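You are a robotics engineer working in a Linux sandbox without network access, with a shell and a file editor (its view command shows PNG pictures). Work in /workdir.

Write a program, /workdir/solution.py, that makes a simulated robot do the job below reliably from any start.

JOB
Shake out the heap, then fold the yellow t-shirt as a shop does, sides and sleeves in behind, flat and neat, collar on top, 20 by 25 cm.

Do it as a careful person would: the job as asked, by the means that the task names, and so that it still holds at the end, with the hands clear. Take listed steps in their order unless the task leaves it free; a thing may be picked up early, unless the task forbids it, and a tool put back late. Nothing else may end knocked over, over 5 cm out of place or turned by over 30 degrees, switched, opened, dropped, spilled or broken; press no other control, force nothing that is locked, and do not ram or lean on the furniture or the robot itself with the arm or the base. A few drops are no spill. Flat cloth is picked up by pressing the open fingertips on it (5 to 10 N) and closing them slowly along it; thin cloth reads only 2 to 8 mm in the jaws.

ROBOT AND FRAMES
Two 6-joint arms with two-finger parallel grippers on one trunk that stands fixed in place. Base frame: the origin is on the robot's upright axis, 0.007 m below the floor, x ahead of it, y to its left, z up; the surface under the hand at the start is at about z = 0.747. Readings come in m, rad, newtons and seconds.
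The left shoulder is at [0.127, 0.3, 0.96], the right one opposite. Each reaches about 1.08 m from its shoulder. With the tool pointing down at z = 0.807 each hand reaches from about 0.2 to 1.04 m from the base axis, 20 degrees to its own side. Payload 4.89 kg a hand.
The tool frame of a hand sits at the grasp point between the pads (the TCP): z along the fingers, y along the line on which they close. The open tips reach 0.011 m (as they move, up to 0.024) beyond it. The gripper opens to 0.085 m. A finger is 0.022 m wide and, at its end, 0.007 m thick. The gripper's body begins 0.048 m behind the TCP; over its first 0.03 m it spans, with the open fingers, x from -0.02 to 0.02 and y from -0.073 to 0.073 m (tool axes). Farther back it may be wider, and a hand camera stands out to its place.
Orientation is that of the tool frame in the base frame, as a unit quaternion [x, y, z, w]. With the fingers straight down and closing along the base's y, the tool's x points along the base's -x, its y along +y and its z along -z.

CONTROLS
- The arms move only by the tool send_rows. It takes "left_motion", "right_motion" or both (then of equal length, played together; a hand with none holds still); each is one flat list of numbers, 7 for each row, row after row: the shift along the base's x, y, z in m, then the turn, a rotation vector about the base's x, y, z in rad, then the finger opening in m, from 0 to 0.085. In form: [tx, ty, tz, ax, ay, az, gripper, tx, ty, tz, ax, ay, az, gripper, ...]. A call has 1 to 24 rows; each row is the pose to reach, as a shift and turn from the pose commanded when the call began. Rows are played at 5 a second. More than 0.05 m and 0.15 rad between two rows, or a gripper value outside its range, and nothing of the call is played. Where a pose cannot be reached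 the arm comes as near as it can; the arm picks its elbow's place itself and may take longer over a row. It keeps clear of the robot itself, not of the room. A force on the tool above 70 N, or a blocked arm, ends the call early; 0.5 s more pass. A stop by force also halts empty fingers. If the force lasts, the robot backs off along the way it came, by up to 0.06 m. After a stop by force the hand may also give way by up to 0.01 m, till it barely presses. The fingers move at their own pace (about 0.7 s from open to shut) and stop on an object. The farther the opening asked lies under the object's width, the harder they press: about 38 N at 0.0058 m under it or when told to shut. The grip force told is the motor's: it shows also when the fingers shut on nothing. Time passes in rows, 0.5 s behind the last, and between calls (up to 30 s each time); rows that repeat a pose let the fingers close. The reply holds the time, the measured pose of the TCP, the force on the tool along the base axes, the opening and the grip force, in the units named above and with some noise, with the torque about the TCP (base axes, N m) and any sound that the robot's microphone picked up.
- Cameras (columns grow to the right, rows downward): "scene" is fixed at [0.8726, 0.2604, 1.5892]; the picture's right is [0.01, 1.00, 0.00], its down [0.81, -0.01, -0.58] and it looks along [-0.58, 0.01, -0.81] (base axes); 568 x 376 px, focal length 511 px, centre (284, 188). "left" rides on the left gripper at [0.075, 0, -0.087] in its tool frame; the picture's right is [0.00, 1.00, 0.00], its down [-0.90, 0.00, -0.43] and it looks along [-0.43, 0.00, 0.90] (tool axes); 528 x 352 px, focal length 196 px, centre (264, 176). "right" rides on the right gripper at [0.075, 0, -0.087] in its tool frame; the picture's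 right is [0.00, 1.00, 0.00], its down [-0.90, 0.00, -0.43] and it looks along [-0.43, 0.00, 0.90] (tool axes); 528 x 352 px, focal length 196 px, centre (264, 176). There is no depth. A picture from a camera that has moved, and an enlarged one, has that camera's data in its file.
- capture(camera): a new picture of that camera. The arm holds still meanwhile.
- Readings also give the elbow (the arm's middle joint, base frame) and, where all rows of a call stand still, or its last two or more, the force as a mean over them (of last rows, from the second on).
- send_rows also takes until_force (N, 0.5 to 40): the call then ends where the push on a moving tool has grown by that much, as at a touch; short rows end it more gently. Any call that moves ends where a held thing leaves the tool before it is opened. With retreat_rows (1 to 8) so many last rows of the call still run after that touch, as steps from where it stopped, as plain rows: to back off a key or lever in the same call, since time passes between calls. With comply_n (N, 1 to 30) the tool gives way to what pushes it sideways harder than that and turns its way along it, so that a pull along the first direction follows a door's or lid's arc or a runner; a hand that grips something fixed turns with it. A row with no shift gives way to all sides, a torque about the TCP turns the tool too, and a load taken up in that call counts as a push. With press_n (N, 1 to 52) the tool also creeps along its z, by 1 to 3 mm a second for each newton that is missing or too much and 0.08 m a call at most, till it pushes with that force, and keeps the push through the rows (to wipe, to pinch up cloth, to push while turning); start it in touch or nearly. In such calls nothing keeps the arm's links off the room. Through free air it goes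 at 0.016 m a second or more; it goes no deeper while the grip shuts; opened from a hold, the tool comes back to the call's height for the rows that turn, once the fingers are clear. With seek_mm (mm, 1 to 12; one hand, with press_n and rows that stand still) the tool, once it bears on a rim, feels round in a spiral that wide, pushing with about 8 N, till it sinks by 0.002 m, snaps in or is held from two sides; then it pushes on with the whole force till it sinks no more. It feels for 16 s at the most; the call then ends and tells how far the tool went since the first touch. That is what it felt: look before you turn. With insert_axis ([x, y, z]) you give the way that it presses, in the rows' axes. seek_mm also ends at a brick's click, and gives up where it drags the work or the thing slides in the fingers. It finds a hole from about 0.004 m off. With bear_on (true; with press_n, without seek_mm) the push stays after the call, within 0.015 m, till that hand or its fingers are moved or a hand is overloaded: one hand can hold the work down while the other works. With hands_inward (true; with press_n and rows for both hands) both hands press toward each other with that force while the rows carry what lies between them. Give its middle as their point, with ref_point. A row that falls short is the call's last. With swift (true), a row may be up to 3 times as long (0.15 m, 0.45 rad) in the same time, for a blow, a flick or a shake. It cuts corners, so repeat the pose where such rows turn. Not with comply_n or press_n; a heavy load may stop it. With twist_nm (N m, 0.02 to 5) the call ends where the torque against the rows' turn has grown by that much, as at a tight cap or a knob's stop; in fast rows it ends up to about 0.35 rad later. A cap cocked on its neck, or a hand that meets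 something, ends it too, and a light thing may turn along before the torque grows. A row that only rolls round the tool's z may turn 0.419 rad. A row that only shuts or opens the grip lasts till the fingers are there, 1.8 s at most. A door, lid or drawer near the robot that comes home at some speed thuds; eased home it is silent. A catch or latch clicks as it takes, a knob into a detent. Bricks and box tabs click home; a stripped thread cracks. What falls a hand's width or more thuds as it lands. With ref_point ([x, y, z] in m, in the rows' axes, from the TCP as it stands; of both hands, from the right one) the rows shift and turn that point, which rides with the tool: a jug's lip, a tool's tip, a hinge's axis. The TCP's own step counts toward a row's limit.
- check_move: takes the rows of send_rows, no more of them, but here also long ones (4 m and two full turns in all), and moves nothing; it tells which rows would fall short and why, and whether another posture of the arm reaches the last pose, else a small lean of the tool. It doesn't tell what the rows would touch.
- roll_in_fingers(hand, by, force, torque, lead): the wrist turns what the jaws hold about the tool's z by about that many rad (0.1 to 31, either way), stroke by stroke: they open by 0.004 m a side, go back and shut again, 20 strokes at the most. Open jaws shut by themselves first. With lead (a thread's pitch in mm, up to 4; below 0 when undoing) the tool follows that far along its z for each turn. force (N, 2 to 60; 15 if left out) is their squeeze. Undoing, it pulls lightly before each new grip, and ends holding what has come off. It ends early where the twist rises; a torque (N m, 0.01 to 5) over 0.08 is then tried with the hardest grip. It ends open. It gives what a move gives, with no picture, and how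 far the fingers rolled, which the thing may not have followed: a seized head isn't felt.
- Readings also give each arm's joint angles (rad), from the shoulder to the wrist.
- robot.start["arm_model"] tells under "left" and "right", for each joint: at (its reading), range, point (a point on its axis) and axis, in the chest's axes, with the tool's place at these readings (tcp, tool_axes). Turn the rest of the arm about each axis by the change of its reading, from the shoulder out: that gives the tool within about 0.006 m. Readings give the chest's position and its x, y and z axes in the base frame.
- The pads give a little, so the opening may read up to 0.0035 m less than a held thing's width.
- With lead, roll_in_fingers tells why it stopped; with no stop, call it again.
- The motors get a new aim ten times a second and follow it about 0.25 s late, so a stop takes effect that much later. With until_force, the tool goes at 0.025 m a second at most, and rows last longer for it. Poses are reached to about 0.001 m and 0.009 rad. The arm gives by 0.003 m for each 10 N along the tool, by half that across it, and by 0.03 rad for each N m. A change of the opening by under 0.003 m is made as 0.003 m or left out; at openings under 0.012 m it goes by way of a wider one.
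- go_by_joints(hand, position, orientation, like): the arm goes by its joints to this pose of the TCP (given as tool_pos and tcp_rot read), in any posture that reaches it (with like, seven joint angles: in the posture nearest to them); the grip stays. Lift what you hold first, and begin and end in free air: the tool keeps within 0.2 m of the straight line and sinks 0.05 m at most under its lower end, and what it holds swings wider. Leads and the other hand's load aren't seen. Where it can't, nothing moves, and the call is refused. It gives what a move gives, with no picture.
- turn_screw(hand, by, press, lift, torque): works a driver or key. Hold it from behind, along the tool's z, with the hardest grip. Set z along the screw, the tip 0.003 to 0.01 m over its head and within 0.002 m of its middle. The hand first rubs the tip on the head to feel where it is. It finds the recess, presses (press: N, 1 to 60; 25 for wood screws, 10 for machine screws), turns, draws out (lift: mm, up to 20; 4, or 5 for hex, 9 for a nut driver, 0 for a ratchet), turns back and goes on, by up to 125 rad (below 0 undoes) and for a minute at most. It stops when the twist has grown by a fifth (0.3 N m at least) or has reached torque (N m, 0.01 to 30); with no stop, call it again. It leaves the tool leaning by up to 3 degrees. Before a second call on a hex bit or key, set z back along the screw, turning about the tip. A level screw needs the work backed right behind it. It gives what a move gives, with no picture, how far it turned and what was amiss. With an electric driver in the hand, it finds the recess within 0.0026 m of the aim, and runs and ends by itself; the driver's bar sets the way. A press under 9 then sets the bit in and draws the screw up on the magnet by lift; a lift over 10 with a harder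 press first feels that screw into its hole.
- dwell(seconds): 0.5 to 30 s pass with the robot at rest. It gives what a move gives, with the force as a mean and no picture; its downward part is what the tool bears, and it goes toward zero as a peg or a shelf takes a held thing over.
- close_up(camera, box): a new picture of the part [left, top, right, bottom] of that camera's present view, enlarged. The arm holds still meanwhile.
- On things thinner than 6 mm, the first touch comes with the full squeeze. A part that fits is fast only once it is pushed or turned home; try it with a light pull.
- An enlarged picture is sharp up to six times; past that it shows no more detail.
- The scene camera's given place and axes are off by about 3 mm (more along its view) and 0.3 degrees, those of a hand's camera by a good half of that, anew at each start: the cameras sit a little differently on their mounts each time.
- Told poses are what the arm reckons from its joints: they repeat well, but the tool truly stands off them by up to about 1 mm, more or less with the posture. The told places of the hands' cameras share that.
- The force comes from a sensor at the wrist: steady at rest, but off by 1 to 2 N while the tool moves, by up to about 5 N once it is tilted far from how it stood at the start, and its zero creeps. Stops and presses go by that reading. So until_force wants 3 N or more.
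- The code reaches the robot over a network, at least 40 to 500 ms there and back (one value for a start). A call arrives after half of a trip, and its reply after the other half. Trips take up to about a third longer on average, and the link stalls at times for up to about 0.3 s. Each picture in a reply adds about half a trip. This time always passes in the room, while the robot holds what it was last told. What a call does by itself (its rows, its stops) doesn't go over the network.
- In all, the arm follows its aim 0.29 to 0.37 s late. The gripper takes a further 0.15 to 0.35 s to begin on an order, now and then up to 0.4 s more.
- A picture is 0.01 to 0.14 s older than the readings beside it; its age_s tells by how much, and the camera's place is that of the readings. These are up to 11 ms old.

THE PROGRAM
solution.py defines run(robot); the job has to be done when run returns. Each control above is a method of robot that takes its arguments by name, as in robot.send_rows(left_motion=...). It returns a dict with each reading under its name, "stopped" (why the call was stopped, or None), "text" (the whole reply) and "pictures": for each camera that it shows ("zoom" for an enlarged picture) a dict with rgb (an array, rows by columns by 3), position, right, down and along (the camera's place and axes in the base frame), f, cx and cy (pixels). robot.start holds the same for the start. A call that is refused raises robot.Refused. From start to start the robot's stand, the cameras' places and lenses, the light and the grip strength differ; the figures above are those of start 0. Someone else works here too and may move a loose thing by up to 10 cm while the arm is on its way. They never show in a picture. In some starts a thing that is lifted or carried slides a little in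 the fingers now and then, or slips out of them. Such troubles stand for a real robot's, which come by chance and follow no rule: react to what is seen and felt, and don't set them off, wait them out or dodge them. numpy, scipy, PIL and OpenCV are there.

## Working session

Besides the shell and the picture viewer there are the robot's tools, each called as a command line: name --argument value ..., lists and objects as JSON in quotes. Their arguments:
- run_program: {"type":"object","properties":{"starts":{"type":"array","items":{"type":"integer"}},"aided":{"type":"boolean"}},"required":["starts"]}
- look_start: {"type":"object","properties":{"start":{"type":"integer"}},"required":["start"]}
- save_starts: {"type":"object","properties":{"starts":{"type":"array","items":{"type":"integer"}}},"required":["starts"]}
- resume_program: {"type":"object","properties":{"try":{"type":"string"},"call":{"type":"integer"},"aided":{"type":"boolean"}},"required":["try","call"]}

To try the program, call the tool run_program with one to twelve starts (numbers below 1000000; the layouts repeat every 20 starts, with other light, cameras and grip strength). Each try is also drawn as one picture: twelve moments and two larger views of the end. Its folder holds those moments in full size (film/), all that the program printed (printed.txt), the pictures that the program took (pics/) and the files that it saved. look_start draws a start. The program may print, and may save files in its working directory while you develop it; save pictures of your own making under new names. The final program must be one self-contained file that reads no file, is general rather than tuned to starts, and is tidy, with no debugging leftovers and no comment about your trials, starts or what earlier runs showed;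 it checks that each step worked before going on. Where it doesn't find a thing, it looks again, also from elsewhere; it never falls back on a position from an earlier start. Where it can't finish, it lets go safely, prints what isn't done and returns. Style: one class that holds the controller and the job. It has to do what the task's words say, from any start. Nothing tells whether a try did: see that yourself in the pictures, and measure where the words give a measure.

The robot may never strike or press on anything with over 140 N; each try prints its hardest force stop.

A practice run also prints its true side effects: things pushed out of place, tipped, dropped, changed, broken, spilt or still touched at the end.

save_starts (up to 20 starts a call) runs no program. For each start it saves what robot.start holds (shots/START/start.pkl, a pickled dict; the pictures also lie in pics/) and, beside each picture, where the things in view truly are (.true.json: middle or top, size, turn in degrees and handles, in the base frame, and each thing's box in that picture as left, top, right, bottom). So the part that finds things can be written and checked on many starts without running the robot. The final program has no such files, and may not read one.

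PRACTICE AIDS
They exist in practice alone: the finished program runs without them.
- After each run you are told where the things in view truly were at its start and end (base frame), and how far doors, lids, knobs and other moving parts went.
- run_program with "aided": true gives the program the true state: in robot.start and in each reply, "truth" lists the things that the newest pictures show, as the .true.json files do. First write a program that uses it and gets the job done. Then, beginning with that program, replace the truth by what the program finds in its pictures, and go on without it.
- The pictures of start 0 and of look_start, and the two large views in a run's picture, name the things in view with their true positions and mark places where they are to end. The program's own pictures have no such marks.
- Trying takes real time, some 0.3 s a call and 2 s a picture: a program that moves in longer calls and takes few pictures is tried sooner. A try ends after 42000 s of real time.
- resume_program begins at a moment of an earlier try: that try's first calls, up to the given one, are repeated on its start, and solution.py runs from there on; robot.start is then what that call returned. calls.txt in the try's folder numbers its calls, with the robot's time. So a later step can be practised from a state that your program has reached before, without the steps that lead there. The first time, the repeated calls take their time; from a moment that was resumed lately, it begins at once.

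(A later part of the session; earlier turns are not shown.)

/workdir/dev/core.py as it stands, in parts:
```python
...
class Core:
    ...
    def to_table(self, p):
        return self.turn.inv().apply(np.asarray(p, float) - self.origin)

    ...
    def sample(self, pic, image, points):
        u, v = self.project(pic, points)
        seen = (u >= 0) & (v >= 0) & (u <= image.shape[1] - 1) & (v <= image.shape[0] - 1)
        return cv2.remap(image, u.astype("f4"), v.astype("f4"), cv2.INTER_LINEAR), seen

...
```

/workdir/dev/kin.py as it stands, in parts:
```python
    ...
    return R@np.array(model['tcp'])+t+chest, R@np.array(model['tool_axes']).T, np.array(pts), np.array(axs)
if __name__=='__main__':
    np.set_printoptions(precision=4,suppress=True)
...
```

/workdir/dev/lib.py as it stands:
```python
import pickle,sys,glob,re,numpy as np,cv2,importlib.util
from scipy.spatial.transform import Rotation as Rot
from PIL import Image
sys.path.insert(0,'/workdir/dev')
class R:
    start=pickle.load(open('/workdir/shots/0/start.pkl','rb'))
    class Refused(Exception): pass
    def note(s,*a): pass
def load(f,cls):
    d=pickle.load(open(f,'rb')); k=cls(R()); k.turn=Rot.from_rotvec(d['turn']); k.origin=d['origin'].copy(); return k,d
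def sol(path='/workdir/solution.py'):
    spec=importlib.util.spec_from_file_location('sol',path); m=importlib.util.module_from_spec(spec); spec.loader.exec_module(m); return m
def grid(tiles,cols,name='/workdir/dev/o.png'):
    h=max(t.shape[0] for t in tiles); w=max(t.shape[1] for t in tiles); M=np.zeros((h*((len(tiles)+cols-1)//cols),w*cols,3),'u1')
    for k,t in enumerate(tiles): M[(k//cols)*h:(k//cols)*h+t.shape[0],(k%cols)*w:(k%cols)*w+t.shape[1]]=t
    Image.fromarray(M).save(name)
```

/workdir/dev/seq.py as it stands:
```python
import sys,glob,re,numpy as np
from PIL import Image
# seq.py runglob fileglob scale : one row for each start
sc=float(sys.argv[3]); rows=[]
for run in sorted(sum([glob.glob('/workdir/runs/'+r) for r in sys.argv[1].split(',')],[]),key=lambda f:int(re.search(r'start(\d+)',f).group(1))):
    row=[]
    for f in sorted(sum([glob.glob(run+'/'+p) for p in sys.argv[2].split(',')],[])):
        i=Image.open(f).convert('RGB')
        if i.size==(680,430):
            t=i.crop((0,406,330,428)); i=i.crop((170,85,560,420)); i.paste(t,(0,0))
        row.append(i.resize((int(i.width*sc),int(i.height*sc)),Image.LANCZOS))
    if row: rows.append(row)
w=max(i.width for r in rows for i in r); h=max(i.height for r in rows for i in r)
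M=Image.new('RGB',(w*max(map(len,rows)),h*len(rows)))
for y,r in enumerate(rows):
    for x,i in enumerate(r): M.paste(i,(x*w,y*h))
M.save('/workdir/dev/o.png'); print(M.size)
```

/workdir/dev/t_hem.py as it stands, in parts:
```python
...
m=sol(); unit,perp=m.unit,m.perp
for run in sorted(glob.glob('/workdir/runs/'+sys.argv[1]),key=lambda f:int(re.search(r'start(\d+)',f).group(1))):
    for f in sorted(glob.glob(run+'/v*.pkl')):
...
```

run_program --starts '[0,1,2,3,4,5,6,10,11,13,14,7]' --aided true

```text
start 0: the program ran to its end; ended at 132 s after 77 calls; force stops 0; side effects: none; picture: runs/009_start0/film.png
truly, at the start (base frame, m): yellow t-shirt middle [0.533, 0.166, 0.782], its own corners (two of the hem, then the upper outer ends) [[0.452, 0.164, 0.748], [0.526, 0.188, 0.748], [0.557, 0.069, 0.748], [0.467, 0.234, 0.75]], the middle of its top edge [0.628, 0.12, 0.748], 17% lying open; blue jeans middle [0.706, 0.759, 0.781], its own corners (two of the hem, then the upper outer ends) [[0.871, 0.826, 0.77], [0.725, 0.861, 0.773], [0.618, 0.852, 0.749], [0.679, 0.76, 0.753]], the middle of its top edge [0.62, 0.769, 0.748], 24% lying open
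truly, at the end (base frame, m): yellow t-shirt middle [0.591, 0.124, 0.76], its own corners (two of the hem, then the upper outer ends) [[0.631, 0.27, 0.773], [0.681, 0.035, 0.749], [0.667, 0.091, 0.76], [0.628, 0.169, 0.753]], the middle of its top edge [0.709, 0.148, 0.75], 33% lying open

start 1: the program ran to its end; ended at 189 s after 117 calls; force stops 0; side effects: none; picture: runs/009_start1/film.png
truly, at the start (base frame, m): yellow t-shirt middle [0.539, 0.138, 0.776], its own corners (two of the hem, then the upper outer ends) [[0.62, 0.14, 0.742], [0.546, 0.115, 0.742], [0.515, 0.234, 0.741], [0.605, 0.07, 0.743]], the middle of its top edge [0.444, 0.183, 0.742], 17% lying open
truly, at the end (base frame, m): yellow t-shirt middle [0.649, 0.101, 0.755], its own corners (two of the hem, then the upper outer ends) [[0.588, -0.002, 0.742], [0.566, 0.149, 0.742], [0.601, 0.09, 0.746], [0.599, 0.083, 0.759]], the middle of its top edge [0.509, 0.091, 0.744], 30% lying open

start 2: the program ran to its end; ended at 113 s after 77 calls; force stops 0; side effects: none; picture: runs/009_start2/film.png
truly, at the start (base frame, m): yellow t-shirt middle [0.679, -0.053, 0.774], its own corners (two of the hem, then the upper outer ends) [[0.758, -0.067, 0.741], [0.681, -0.076, 0.74], [0.674, 0.046, 0.74], [0.73, -0.133, 0.742]], the middle of its top edge [0.595, 0.011, 0.741], 17% lying open
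truly, at the end (base frame, m): yellow t-shirt middle [0.546, 0.009, 0.755], its own corners (two of the hem, then the upper outer ends) [[0.429, -0.049, 0.761], [0.461, 0.034, 0.752], [0.545, 0.014, 0.744], [0.542, -0.061, 0.75]], the middle of its top edge [0.444, 0.036, 0.747], 26% lying open

start 3: the program ran to its end; ended at 108 s after 63 calls; force stops 0; side effects: none; picture: runs/009_start3/film.png
truly, at the start (base frame, m): yellow t-shirt middle [0.628, 0.014, 0.776], its own corners (two of the hem, then the upper outer ends) [[0.578, 0.083, 0.747], [0.587, 0.001, 0.742], [0.62, -0.097, 0.742], [0.557, 0.078, 0.742]], the middle of its top edge [0.683, -0.017, 0.743], 17% lying open
truly, at the end (base frame, m): yellow t-shirt middle [0.645, 0.039, 0.747], its own corners (two of the hem, then the upper outer ends) [[0.417, 0.187, 0.759], [0.388, -0.012, 0.743], [0.773, 0.014, 0.742], [0.768, 0.174, 0.742]], the middle of its top edge [0.852, -0.011, 0.743], 73% lying open

start 4: the program ran to its end; ended at 124 s after 77 calls; force stops 0; side effects: none; picture: runs/009_start4/film.png
truly, at the start (base frame, m): yellow t-shirt middle [0.546, -0.26, 0.771], its own corners (two of the hem, then the upper outer ends) [[0.624, -0.28, 0.737], [0.546, -0.283, 0.737], [0.548, -0.16, 0.737], [0.591, -0.343, 0.738]], the middle of its top edge [0.466, -0.191, 0.737], 17% lying open
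truly, at the end (base frame, m): yellow t-shirt middle [0.422, -0.132, 0.751], its own corners (two of the hem, then the upper outer ends) [[0.307, -0.161, 0.752], [0.332, -0.075, 0.751], [0.44, -0.149, 0.74], [0.413, -0.151, 0.745]], the middle of its top edge [0.3, -0.101, 0.744], 27% lying open

start 5: the program ran to its end; ended at 206 s after 117 calls; force stops 0; side effects: none; picture: runs/009_start5/film.png
truly, at the start (base frame, m): yellow t-shirt middle [0.58, -0.225, 0.77], its own corners (two of the hem, then the upper outer ends) [[0.532, -0.226, 0.74], [0.526, -0.266, 0.74], [0.557, -0.331, 0.739], [0.515, -0.153, 0.74]], the middle of its top edge [0.643, -0.304, 0.74], 17% lying open
truly, at the end (base frame, m): yellow t-shirt middle [0.648, -0.137, 0.754], its own corners (two of the hem, then the upper outer ends) [[0.567, -0.189, 0.743], [0.603, -0.061, 0.74], [0.609, -0.174, 0.756], [0.605, -0.098, 0.741]], the middle of its top edge [0.512, -0.109, 0.74], 29% lying open

start 6: the program ran to its end; ended at 163 s after 89 calls; force stops 0; side effects: none; picture: runs/009_start6/film.png
truly, at the start (base frame, m): yellow t-shirt middle [0.59, -0.222, 0.783], its own corners (two of the hem, then the upper outer ends) [[0.592, -0.251, 0.748], [0.506, -0.221, 0.751], [0.548, -0.231, 0.767], [0.546, -0.316, 0.757]], the middle of its top edge [0.591, -0.14, 0.794], 17% lying open
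truly, at the end (base frame, m): yellow t-shirt middle [0.49, -0.067, 0.762], its own corners (two of the hem, then the upper outer ends) [[0.364, -0.086, 0.754], [0.38, -0.034, 0.759], [0.524, -0.078, 0.752], [0.522, -0.106, 0.755]], the middle of its top edge [0.368, -0.025, 0.775], 29% lying open

start 10: the program ran to its end; ended at 183 s after 89 calls; force stops 0; side effects: none; picture: runs/009_start10/film.png
truly, at the start (base frame, m): yellow t-shirt middle [0.554, -0.184, 0.783], its own corners (two of the hem, then the upper outer ends) [[0.475, -0.163, 0.747], [0.564, -0.167, 0.746], [0.604, -0.177, 0.746], [0.6, -0.112, 0.746]], the middle of its top edge [0.646, -0.205, 0.751], 16% lying open; blue jeans middle [0.858, 0.353, 0.779], its own corners (two of the hem, then the upper outer ends) [[1.034, 0.38, 0.769], [0.899, 0.448, 0.771], [0.793, 0.464, 0.747], [0.831, 0.36, 0.751]], the middle of its top edge [0.776, 0.382, 0.746], 24% lying open
truly, at the end (base frame, m): yellow t-shirt middle [0.617, -0.07, 0.759], its own corners (two of the hem, then the upper outer ends) [[0.708, -0.006, 0.75], [0.675, -0.161, 0.753], [0.647, -0.101, 0.753], [0.691, -0.065, 0.746]], the middle of its top edge [0.747, -0.085, 0.747], 32% lying open

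start 11: the program ran to its end; ended at 181 s after 77 calls; force stops 0; side effects: none; picture: runs/009_start11/film.png
truly, at the start (base frame, m): yellow t-shirt middle [0.464, 0.102, 0.772], its own corners (two of the hem, then the upper outer ends) [[0.383, 0.107, 0.738], [0.459, 0.125, 0.738], [0.479, 0.003, 0.737], [0.404, 0.175, 0.739]], the middle of its top edge [0.554, 0.048, 0.738], 17% lying open; blue jeans middle [0.687, 0.678, 0.771], its own corners (two of the hem, then the upper outer ends) [[0.857, 0.731, 0.76], [0.713, 0.779, 0.762], [0.606, 0.779, 0.739], [0.659, 0.681, 0.743]], the middle of its top edge [0.601, 0.695, 0.738], 24% lying open
truly, at the end (base frame, m): yellow t-shirt middle [0.566, 0.107, 0.752], its own corners (two of the hem, then the upper outer ends) [[0.625, 0.263, 0.76], [0.653, 0.01, 0.749], [0.604, 0.099, 0.747], [0.618, 0.165, 0.743]], the middle of its top edge [0.696, 0.098, 0.739], 34% lying open

start 13: the program ran to its end; ended at 160 s after 89 calls; force stops 0; side effects: none; picture: runs/009_start13/film.png
truly, at the start (base frame, m): yellow t-shirt middle [0.558, 0.23, 0.775], its own corners (two of the hem, then the upper outer ends) [[0.524, 0.297, 0.747], [0.523, 0.201, 0.742], [0.597, 0.125, 0.742], [0.48, 0.314, 0.742]], the middle of its top edge [0.547, 0.299, 0.742], 17% lying open
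truly, at the end (base frame, m): yellow t-shirt middle [0.609, 0.118, 0.757], its own corners (two of the hem, then the upper outer ends) [[0.678, 0.2, 0.76], [0.707, 0.033, 0.758], [0.661, 0.134, 0.747], [0.648, 0.166, 0.756]], the middle of its top edge [0.73, 0.158, 0.745], 30% lying open

start 14: the program ran to its end; ended at 119 s after 58 calls; force stops 0; side effects: none; picture: runs/009_start14/film.png
truly, at the start (base frame, m): yellow t-shirt middle [0.603, -0.017, 0.766], its own corners (two of the hem, then the upper outer ends) [[0.683, -0.028, 0.732], [0.606, -0.04, 0.732], [0.594, 0.083, 0.732], [0.657, -0.094, 0.733]], the middle of its top edge [0.516, 0.044, 0.732], 17% lying open
truly, at the end (base frame, m): yellow t-shirt middle [0.616, 0.008, 0.735], its own corners (two of the hem, then the upper outer ends) [[0.398, -0.177, 0.757], [0.678, -0.257, 0.732], [0.895, 0.032, 0.74], [0.423, 0.193, 0.741]], the middle of its top edge [0.689, 0.204, 0.735], 92% lying open

start 7: the program ran to its end; ended at 162 s after 97 calls; force stops 1, the hardest at 86 N; side effects: none; picture: runs/009_start7/film.png
truly, at the start (base frame, m): yellow t-shirt middle [0.533, 0.211, 0.781], its own corners (two of the hem, then the upper outer ends) [[0.453, 0.202, 0.747], [0.525, 0.233, 0.747], [0.566, 0.117, 0.747], [0.461, 0.273, 0.748]], the middle of its top edge [0.632, 0.174, 0.747], 17% lying open
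truly, at the end (base frame, m): yellow t-shirt middle [0.513, 0.173, 0.752], its own corners (two of the hem, then the upper outer ends) [[0.294, 0.046, 0.773], [0.243, 0.263, 0.757], [0.594, 0.412, 0.753], [0.619, 0.197, 0.761]], the middle of its top edge [0.731, 0.183, 0.747], 73% lying open
```

```bash
cd /workdir; for n in 0 1 2 3 4 5 6 7 10 11 13 14; do echo "== $n: $(grep -E '^(variant|TRY|TOSS|FOLD|DONE|FAILED|no room|first fold|second fold|body)' runs/009_start$n/log.txt | cut -c1-90 | tr '\n' '|')"; done; python dev/seq.py '009_*' 'z*fold?.png,z*side?.png' 0.5
```

```text
== 0: variant False hem_first False sweep True 0.007 0.04 (0.01, 0.01)|TRY corners|TRY hem|body [0.011, 0.018, 0.012]|FOLD face_up True|first fold: off -0.007 turn 0.036 bend 0.008 rest 0.261|second fold 0.456 0.224 0.914|DONE 0.247 0.275 0.832|
== 1: variant False hem_first True sweep True 0.001 0.04 (0.03, 0.0)|TRY corners|TRY corners|TRY side a|body [0.017, 0.026, 0.013]|TRY hem|body [0.016, 0.006, 0.01]|FOLD face_up False|first fold: off -0.007 turn -0.002 bend 0.002 rest 0.27|second fold 0.476 0.218 0.917|DONE 0.248 0.218 0.909|DONE 0.255 0.239 0.887|
== 2: variant False hem_first False sweep False 0.007 0.04 (0.01, 0.01)|TRY corners|TRY hem|body [0.003, 0.007, 0.016]|FOLD face_up False|first fold: off -0.006 turn -0.009 bend 0.011 rest 0.279|second fold 0.48 0.208 0.899|DONE 0.236 0.2 0.943|
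== 3: variant False hem_first True sweep False 0.001 0.04 (0.03, 0.0)|TRY corners|FAILED|TRY corners|TRY hem|body [0.007, 0.01, 0.013]|FOLD face_up True|first fold: off -0.027 turn 0.022 bend 0.001 rest 0.0|FAILED|
== 4: variant False hem_first False sweep True 0.007 0.032 (0.01, 0.01)|TRY corners|TRY hem|body [0.005, 0.009, 0.012]|FOLD face_up False|first fold: off 0.005 turn -0.0 bend 0.004 rest 0.266|second fold 0.484 0.208 0.95|DONE 0.238 0.222 0.939|
== 5: variant False hem_first True sweep True 0.001 0.032 (0.03, 0.0)|TRY corners|TRY hem|TRY side a|body [0.003, 0.005, 0.01]|TRY hem|body [0.006, 0.015, 0.011]|FOLD face_up False|first fold: off 0.001 turn 0.011 bend 0.002 rest 0.272|second fold 0.484 0.204 0.963|DONE 0.246 0.202 0.938|DONE 0.25 0.21 0.914|
== 6: variant False hem_first False sweep False 0.007 0.032 (0.01, 0.01)|TRY corners|TRY corners|TRY hem|body [0.008, 0.015, 0.006]|FOLD face_up False|first fold: off -0.006 turn 0.007 bend 0.004 rest 0.269|second fold 0.49 0.217 0.898|DONE 0.24 0.234 0.92|
== 7: variant False hem_first True sweep False 0.001 0.04 (0.03, 0.0)|TRY corners|TRY hem|body [0.021, 0.052, 0.018]|TRY side b|body [0.02, 0.052, 0.013]|TRY side b|body [0.01, 0.009, 0.012]|TRY hem|body [0.003, 0.012, 0.012]|FOLD face_up False|first fold: off 0.0 turn -0.002 bend 0.003 rest 0.27|FAILED|
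== 10: variant False hem_first True sweep False 0.001 0.032 (0.03, 0.0)|TRY corners|TRY corners|TRY hem|body [0.01, 0.016, 0.012]|FOLD face_up True|first fold: off -0.022 turn -0.029 bend 0.005 rest 0.256|second fold 0.471 0.205 0.955|DONE 0.251 0.24 0.88|
== 11: variant False hem_first False sweep True 0.007 0.04 (0.01, 0.01)|TRY corners|TRY hem|body [0.004, 0.006, 0.009]|FOLD face_up True|first fold: off -0.015 turn -0.006 bend 0.002 rest 0.279|second fold 0.474 0.218 0.957|DONE 0.247 0.277 0.868|
== 13: variant False hem_first True sweep True 0.001 0.04 (0.03, 0.0)|TRY corners|TRY corners|TRY hem|body [0.008, 0.011, 0.013]|FOLD face_up True|first fold: off -0.026 turn -0.004 bend 0.006 rest 0.272|second fold 0.489 0.208 0.925|DONE 0.245 0.227 0.905|
== 14: variant False hem_first False sweep False 0.007 0.04 (0.01, 0.01)|TRY corners|TRY corners|TRY side a|body [0.011, 0.024, 0.012]|TRY side b|body [0.011, 0.019, 0.011]|
(1988, 2068)
```

View /workdir/dev/o.png

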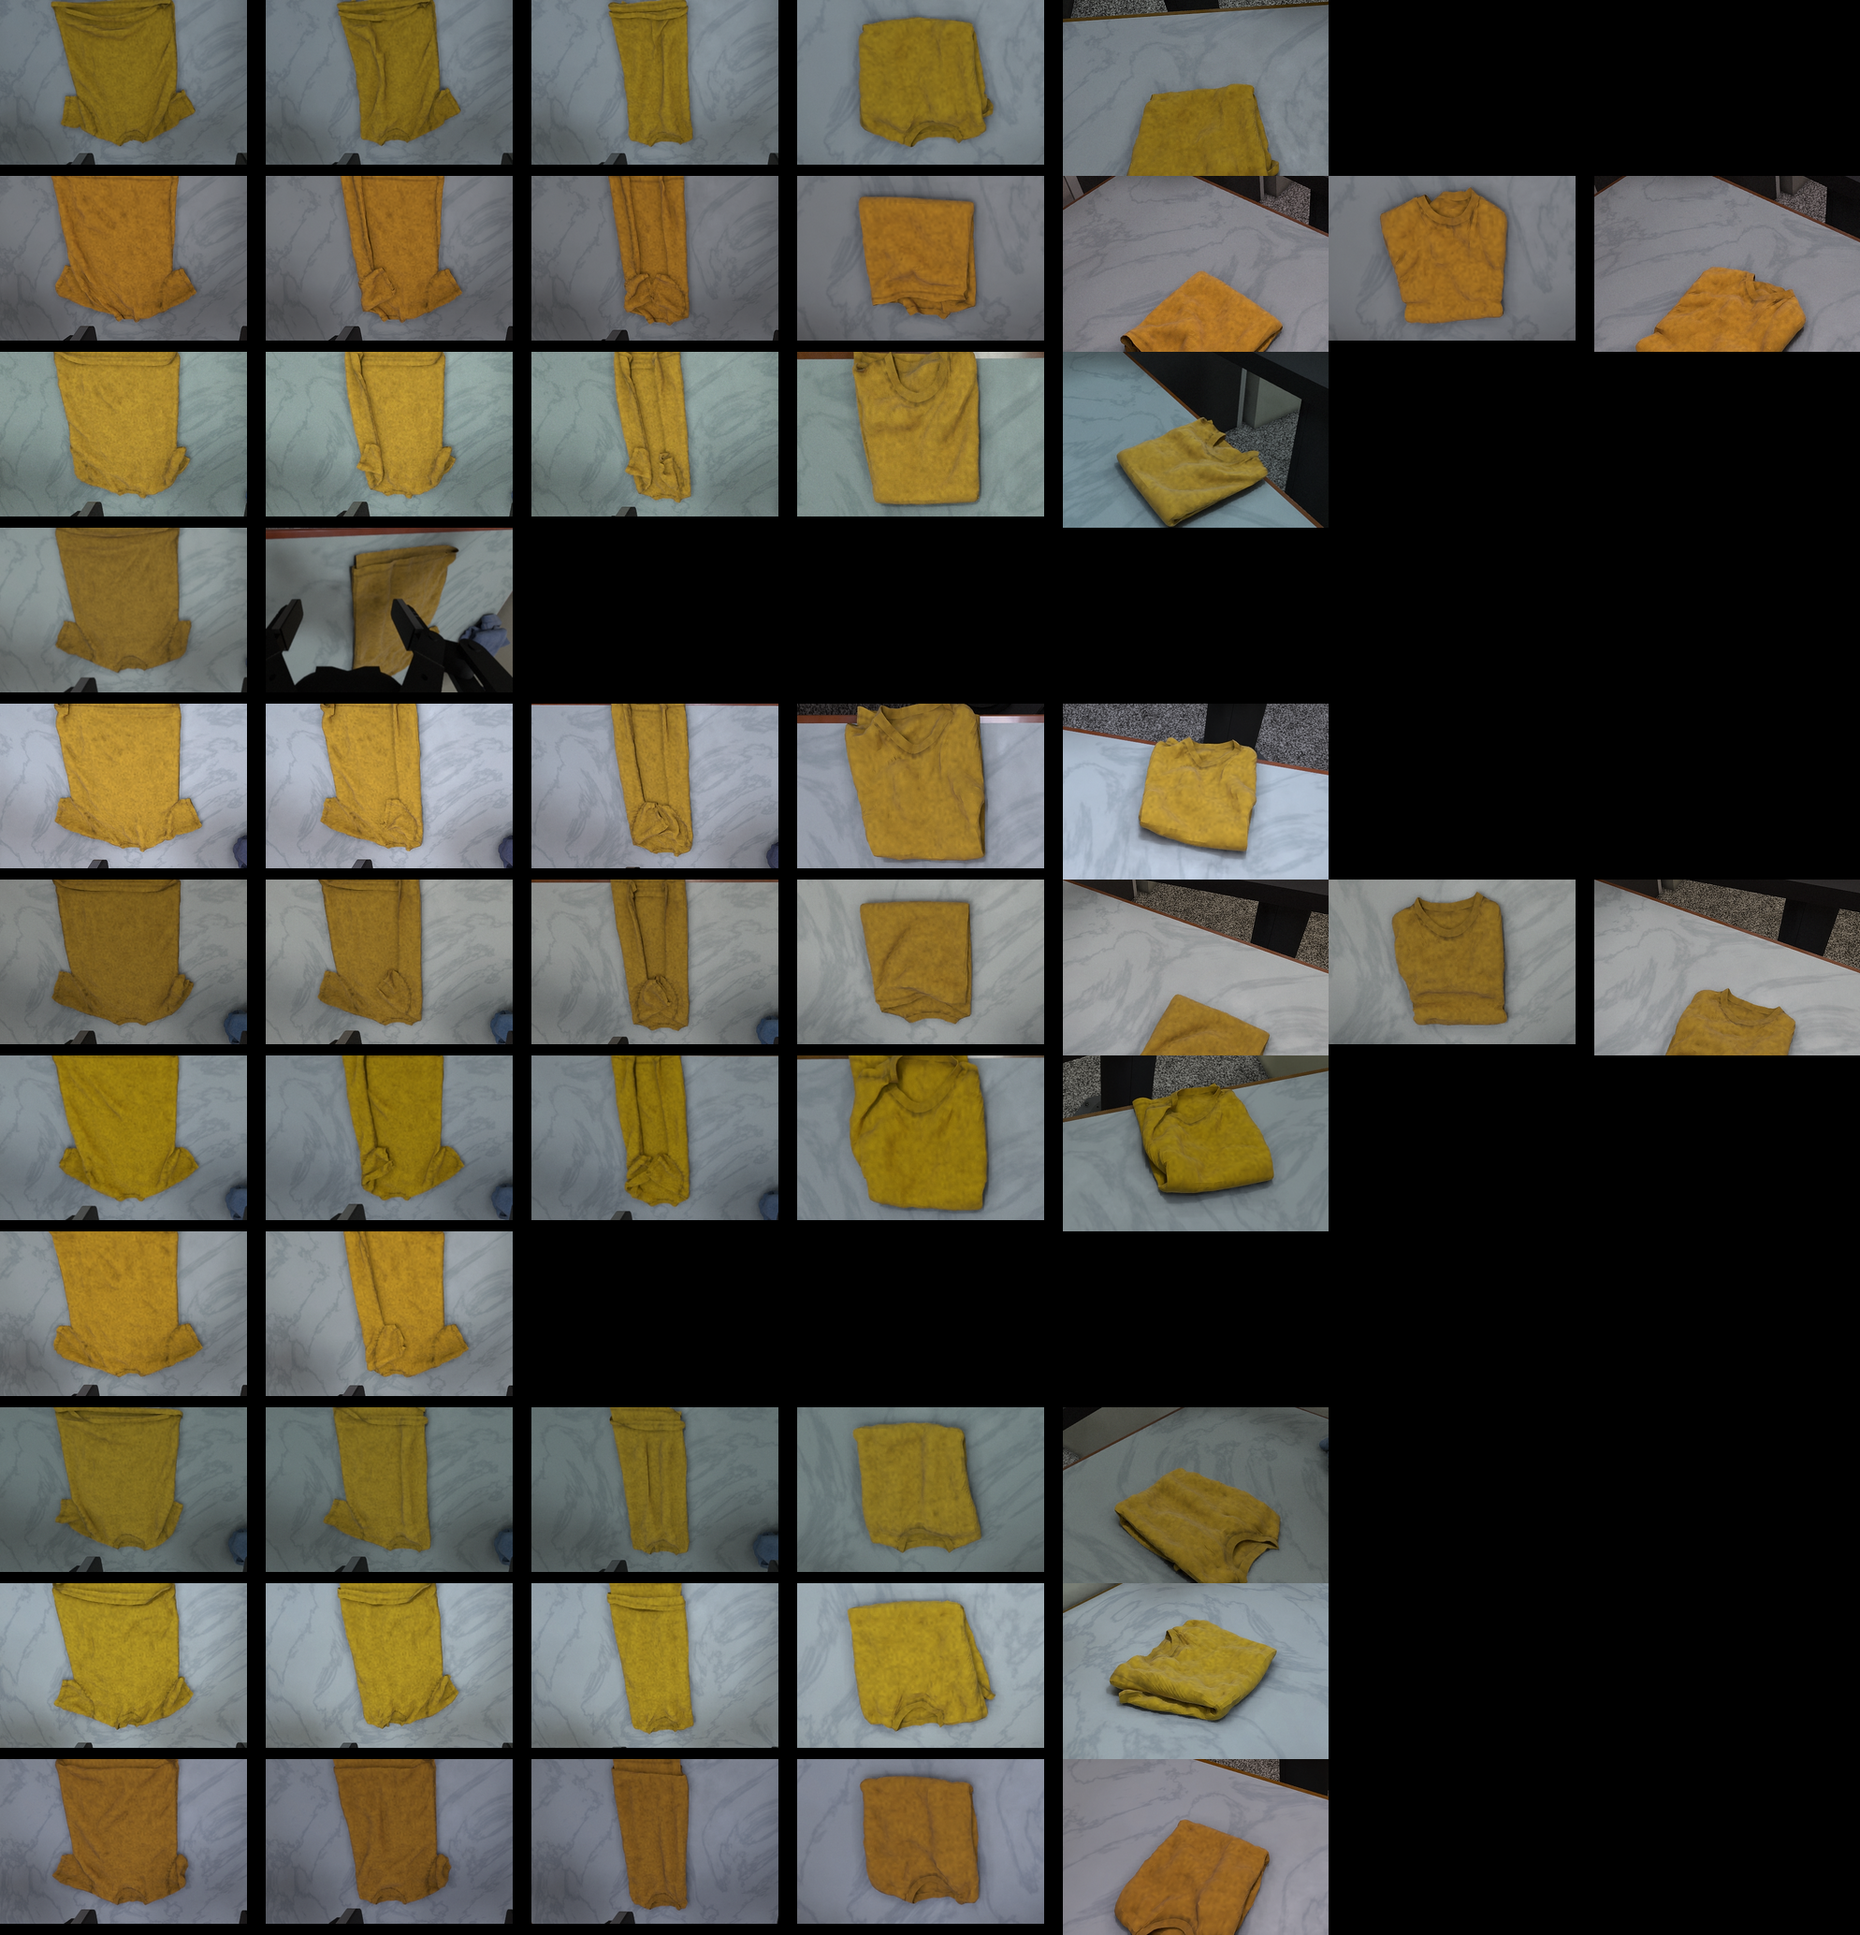

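```bash
cd /workdir; cat > dev/t_end.py <<'E'
import sys; sys.path.insert(0,'/workdir/dev')
from lib import *
m=sol(); tiles=[]
def ortho(k,pic,centre,half,res,z):
    g=np.arange(half,-half,-res); X,Y=np.meshgrid(centre[0]+g,centre[1]+g,indexing='ij')
    P=np.dstack([X,Y,np.full_like(X,z)])@k.turn.as_matrix().T+k.origin
    return k.sample(pic,pic['rgb'],P)
if __name__=='__main__':
  for run in sorted(sum([glob.glob('/workdir/runs/'+r) for r in sys.argv[1].split(',')],[]),key=lambda f:int(re.search(r'start(\d+)',f).group(1))):
    fs=sorted(glob.glob(run+'/z*'+sys.argv[2]+'.pkl'))
    if not fs: continue
    k,d=load(fs[-1],m.Job); half=float(sys.argv[3]); res=2*half/460; c=k.to_table(d['truth']['centre'])
    t,seen=ortho(k,d['pic'],c,half,res,0.018)
    v=sorted(glob.glob(run+'/v*'+sys.argv[2]+'.pkl'))[-1]; t2,_=ortho(k,pickle.load(open(v,'rb'))['pics'][0],c,half,res,0.018); t=np.where(seen[...,None],t,t2)
    t=np.clip(t*(210/np.percentile(t[...,0],97)),0,255).astype('u1')
    cv2.rectangle(t,(int(230-.1/res),int(230-.125/res)),(int(230+.1/res),int(230+.125/res)),(255,0,255),1)
    cv2.putText(t,f"{run.split('start')[1]} {d['truth']['lies_open']} top{1000*(d['truth']['top_z']-d['origin'][2]):.0f} mean{1000*c[2]:.0f}",(5,20),0,0.6,(255,0,0),2); tiles.append(t)
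  grid(tiles,4)
E
python dev/t_end.py '009_*' 'fold[34]' 0.18; grep -v truth runs/009_start3/log.txt | tail -26 | cut -c1-420; echo; grep -v truth runs/009_start7/log.txt | tail -32 | cut -c1-420
```

```text
#52 real 1131 cpu 0.0 sim None capture {'camera': 'scene'}
      ! taken
#53 real 1181 cpu 0.0 sim 101.1 send_rows {'left_motion': 8, 'right_motion': 8} | l [0.3892, -0.0701, 0.7736] F[0.7, -0.4, 1.7] o0.0024 g55.0 | r [0.8218, -0.1197, 0.7725] F[4.3, -2.6, 1.1] o0.0028 g54.2
#54 real 1184 cpu 0.0 sim None capture {'camera': 'scene'}
      ! taken
#55 real 1202 cpu 0.0 sim 103.0 send_rows {'left_motion': 4, 'right_motion': 4} | l [0.3828, -0.1242, 0.8328] F[1.2, -0.9, 1.9] o0.0284 g0.1 | r [0.8148, -0.1746, 0.8329] F[4.1, -2.4, 1.8] o0.0276 g0.2
#56 real 1203 cpu 0.0 sim 104.3 send_rows {'left_motion': 8, 'right_motion': 8, 'swift': True} | l [0.3832, -0.1215, 0.8678] F[0.0, 0.3, 0.6] o0.0848 g0.0 | r [0.815, -0.1696, 0.8667] F[1.4, 1.2, 1.6] o0.0852 g0.0
      ! left hand out of reach, approached as far as the arm can: row 2 (row 2: the arm would meet the other arm; short by 0.006 m and 0.07 rad)
      ! right hand out of reach, approached as far as the arm can: row 2 (row 2: the arm would meet the other arm; short by 0.006 m and 0.07 rad)
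      ! stopped in row 3 (left hand): the arm was blocked (arm near the other arm); the commanded pose is now the measured one
#57 real 1204 cpu 0.0 sim None capture {'camera': 'left'}
      ! taken
#58 real 1204 cpu 0.0 sim None capture {'camera': 'right'}
      ! taken
first fold: off -0.027 turn 0.022 bend 0.001 rest 0.0
#59 real 1205 cpu 0.1 sim None close_up {'camera': 'left', 'box': [139, 132, 524, 351]}
      ! 1.37 times; it has an f, cx and cy of its own
FAILED
#60 real 1206 cpu 0.0 sim 106.3 send_rows {'left_motion': 1, 'right_motion': 1} | l [0.3834, -0.124, 0.8663] F[0.5, -0.5, 0.9] o0.0848 g0.1 | r [0.8162, -0.1748, 0.8653] F[2.2, -1.5, 0.6] o0.0852 g0.0
#61 real 1207 cpu 0.0 sim 107.4 send_rows {'left_motion': 7, 'right_motion': 7, 'swift': True} | l [0.3833, -0.1237, 0.8788] F[0.1, -0.5, 0.3] o0.0848 g0.0 | r [0.816, -0.1744, 0.877] F[1.4, -0.4, 1.0] o0.0852 g0.1
      ! left hand out of reach, approached as far as the arm can: row 1 (row 1: the arm would meet the other arm; short by 0.015 m and 0.157 rad)
      ! right hand out of reach, approached as far as the arm can: row 1 (row 1: the arm would meet the other arm; short by 0.016 m and 0.175 rad)
#62 real 1208 cpu 0.0 sim None capture {'camera': 'left'}
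      ! taken
#63 real 1208 cpu 0.0 sim None capture {'camera': 'right'}
      ! taken

#83 real 1858 cpu 0.0 sim 148.9 send_rows {'left_motion': 4, 'right_motion': 4} | l [0.608, 0.2463, 0.8444] F[0.1, -1.3, -2.8] o0.028 g0.0 | r [0.2889, 0.0982, 0.8448] F[0.8, 0.5, 0.4] o0.028 g0.0
#84 real 1860 cpu 0.0 sim 151.0 send_rows {'left_motion': 7, 'right_motion': 7, 'swift': True} | l [0.4036, 0.2724, 1.3061] F[-0.2, -0.6, 0.1] o0.0852 g0.1 | r [0.4519, -0.0237, 1.3052] F[-0.2, 0.0, 0.0] o0.0848 g0.0
#85 real 1860 cpu 0.0 sim None capture {'camera': 'left'}
      ! taken
#86 real 1860 cpu 0.0 sim None capture {'camera': 'right'}
      ! taken
first fold: off 0.0 turn -0.002 bend 0.003 rest 0.27
#87 real 1861 cpu 0.1 sim None close_up {'camera': 'left', 'box': [99, 56, 340, 216]}
      ! 2.19 times; it has an f, cx and cy of its own
plan room 0.027 tilt 0.0 {'left': [0.356, 0.117, 0.023, 0.028, 0.0, 0.0], 'right': [0.007, 0.023, 0.023, 0.028, 0.0, 0.0]}
#88 real 1863 cpu 0.1 sim 153.4 send_rows {'left_motion': 6, 'right_motion': 6, 'swift': True} | l [0.5775, 0.3962, 0.9152] F[0.1, -0.6, 0.8] o0.04 g0.0 | r [0.2599, 0.2408, 0.9204] F[-0.3, -0.3, 0.3] o0.04 g0.0
      ! left hand out of reach, approached as far as the arm can: row 6 (row 6: the arm would meet the other arm; short by 0.011 m and 0.0 rad)
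      ! right hand out of reach, approached as far as the arm can: row 6 (row 6: the arm would meet the other arm; short by 0.019 m and 0.0 rad)
#89 real 1863 cpu 0.0 sim None capture {'camera': 'left'}
      ! taken
#90 real 1864 cpu 0.0 sim None capture {'camera': 'right'}
      ! taken
drift {'left': ([0.004, 0.002], 0.01), 'right': ([0.002, 0.0], 0.021)}
#91 real 1864 cpu 0.0 sim 154.5 send_rows {'left_motion': 4, 'right_motion': 4} | l [0.5786, 0.3969, 0.9043] F[-0.3, -0.2, -0.3] o0.04 g0.1 | r [0.2594, 0.2419, 0.9125] F[0.2, 0.0, 0.1] o0.04 g0.0
      ! left hand out of reach, approached as far as the arm can: row 1 (row 1: the arm would meet the other arm; short by 0.026 m and 0.0 rad)
      ! right hand out of reach, approached as far as the arm can: row 1 (row 1: the arm would meet the other arm; short by 0.029 m and 0.0 rad)
#92 real 1866 cpu 0.0 sim 156.2 send_rows {'left_motion': 5, 'right_motion': 5, 'press_n': 7.0} | l [0.5817, 0.3773, 0.8986] F[-0.1, 0.3, -0.5] o0.0 g43.7 | r [0.2636, 0.2224, 0.9067] F[-0.1, 0.3, 0.1] o0.0 g46.4
pinched {'left': (0.1531, 0.0), 'right': (0.1612, 0.0)}
FAILED
#93 real 1867 cpu 0.0 sim 157.7 send_rows {'left_motion': 3, 'right_motion': 3, 'swift': True} | l [0.3858, 0.3457, 0.831] F[0.9, -0.4, 0.3] o0.0 g43.4 | r [0.3778, 0.2404, 0.8287] F[0.3, -0.2, 0.2] o0.0088 g0.6
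      ! stopped in row 3 (right hand): the force on the tool passed its limit at 86 N (the readings are from after the stop) (hand on the other arm); the commanded pose is now the measured one
#94 real 1869 cpu 0.0 sim 159.4 send_rows {'left_motion': 1, 'right_motion': 1} | l [0.3857, 0.3457, 0.831] F[0.5, 0.0, 0.2] o0.05 g0.0 | r [0.3778, 0.2405, 0.8294] F[0.5, 0.0, -0.3] o0.0504 g0.0
#95 real 1871 cpu 0.0 sim 162.2 send_rows {'left_motion': 6, 'right_motion': 6, 'swift': True} | l [0.4036, 0.2729, 1.3059] F[0.2, 0.3, 0.3] o0.0852 g0.0 | r [0.4512, -0.0232, 1.3054] F[0.0, 0.0, 0.2] o0.0852 g0.1
#96 real 1871 cpu 0.0 sim None capture {'camera': 'left'}
      ! taken
#97 real 1872 cpu 0.0 sim None capture {'camera': 'right'}
      ! taken
```

View /workdir/dev/o.png

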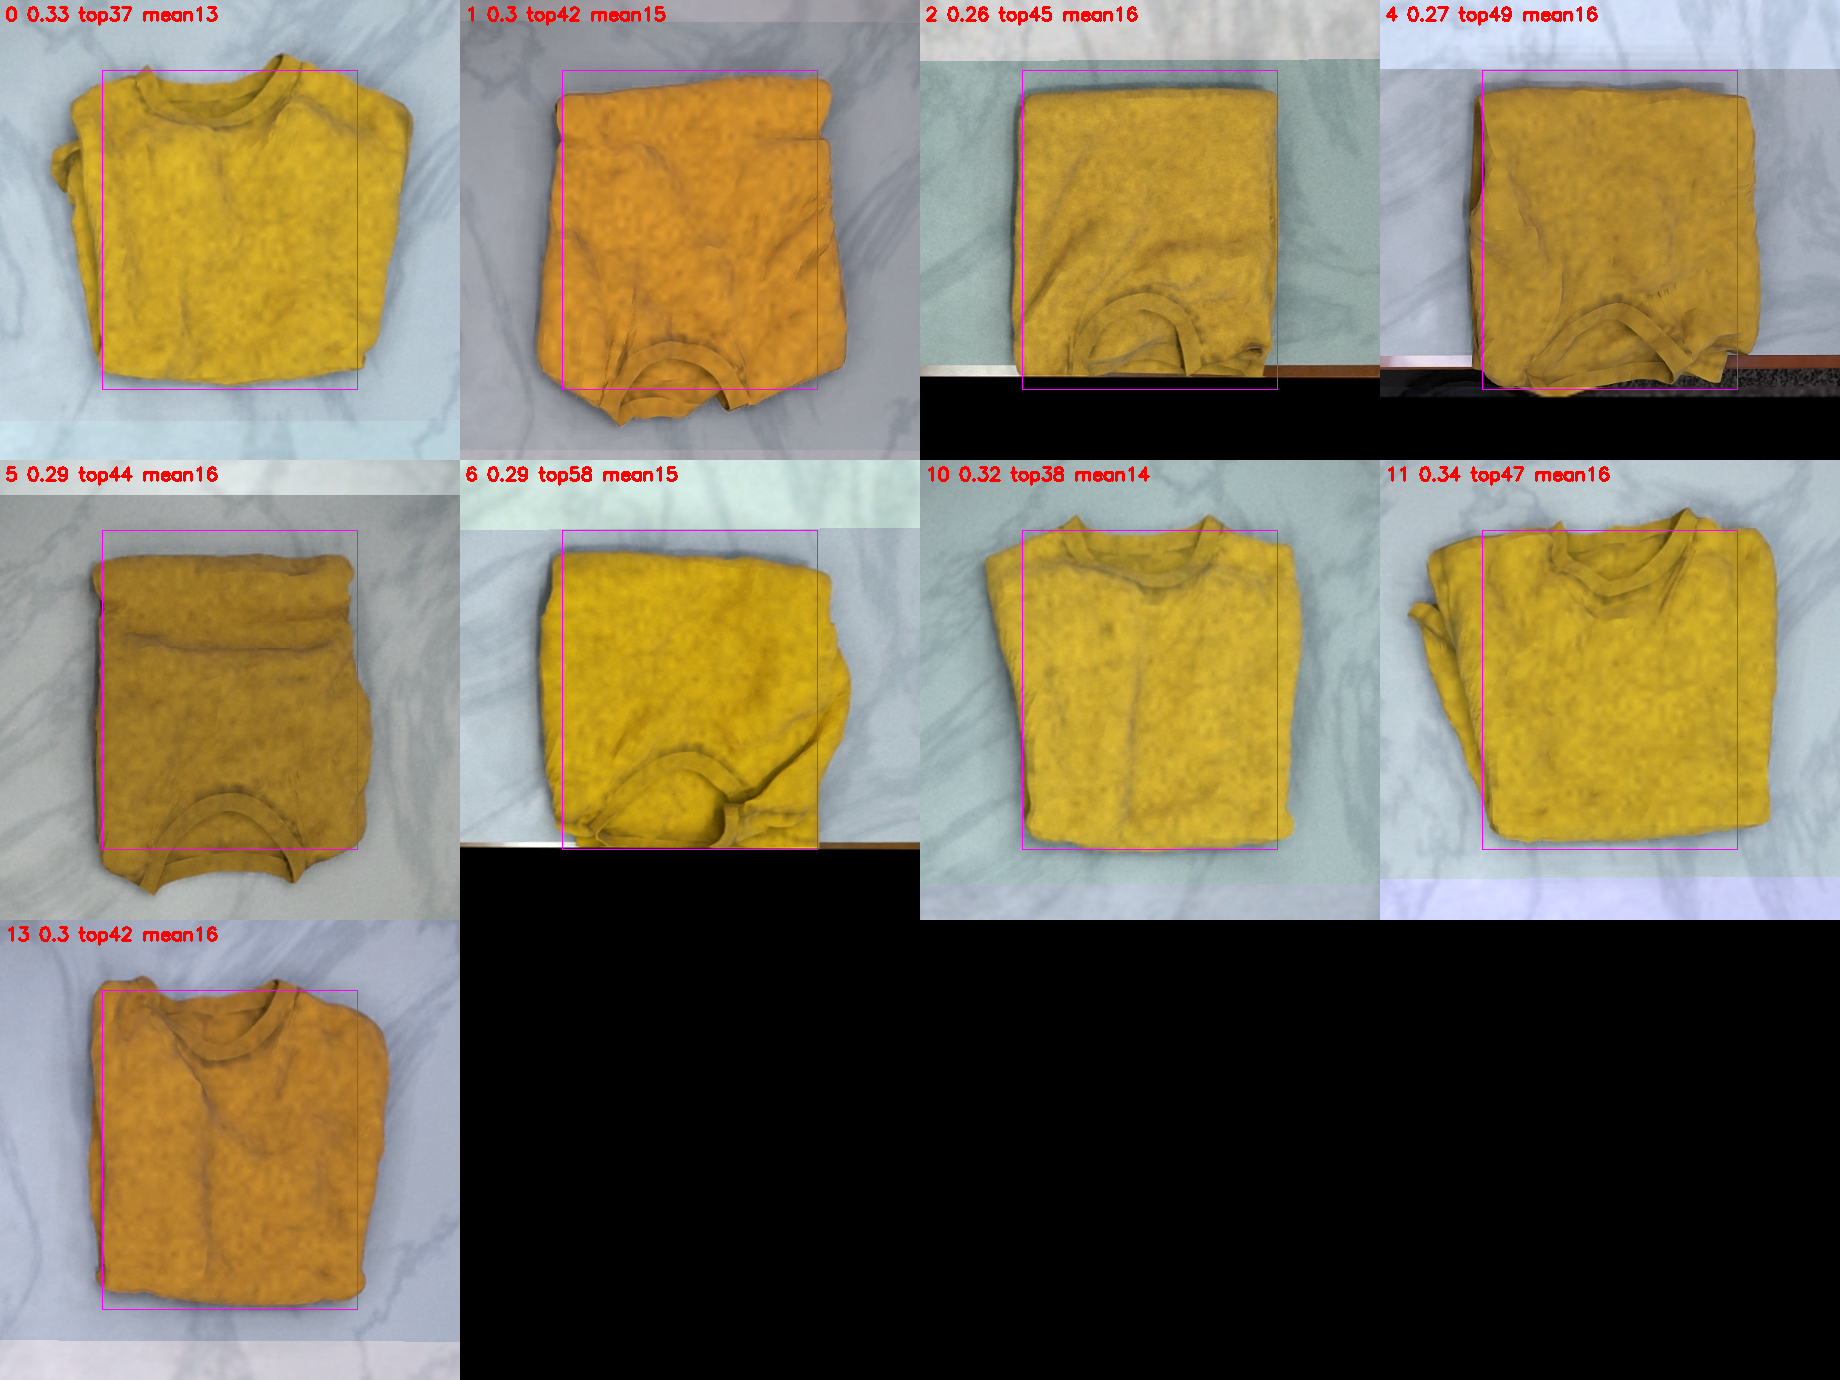

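```bash
cd /workdir; python - <<'E'
import glob
from PIL import Image
rows=[]
for n in (2,4,6,1,5,10):
    fs=sorted(glob.glob(f'runs/009_start{n}/s[0-9]*.png'))[-2:]+sorted(glob.glob(f'runs/009_start{n}/z*side?.png'))[-1:]
    rows.append([Image.open(f).convert('RGB').resize((568,376)) for f in fs])
M=Image.new('RGB',(568*3,376*6))
for y,r in enumerate(rows):
    for x,i in enumerate(r): M.paste(i,(x*568,y*376))
M.resize((1448,1917)).save('dev/o.png')
E
```

```text
(no output)
```

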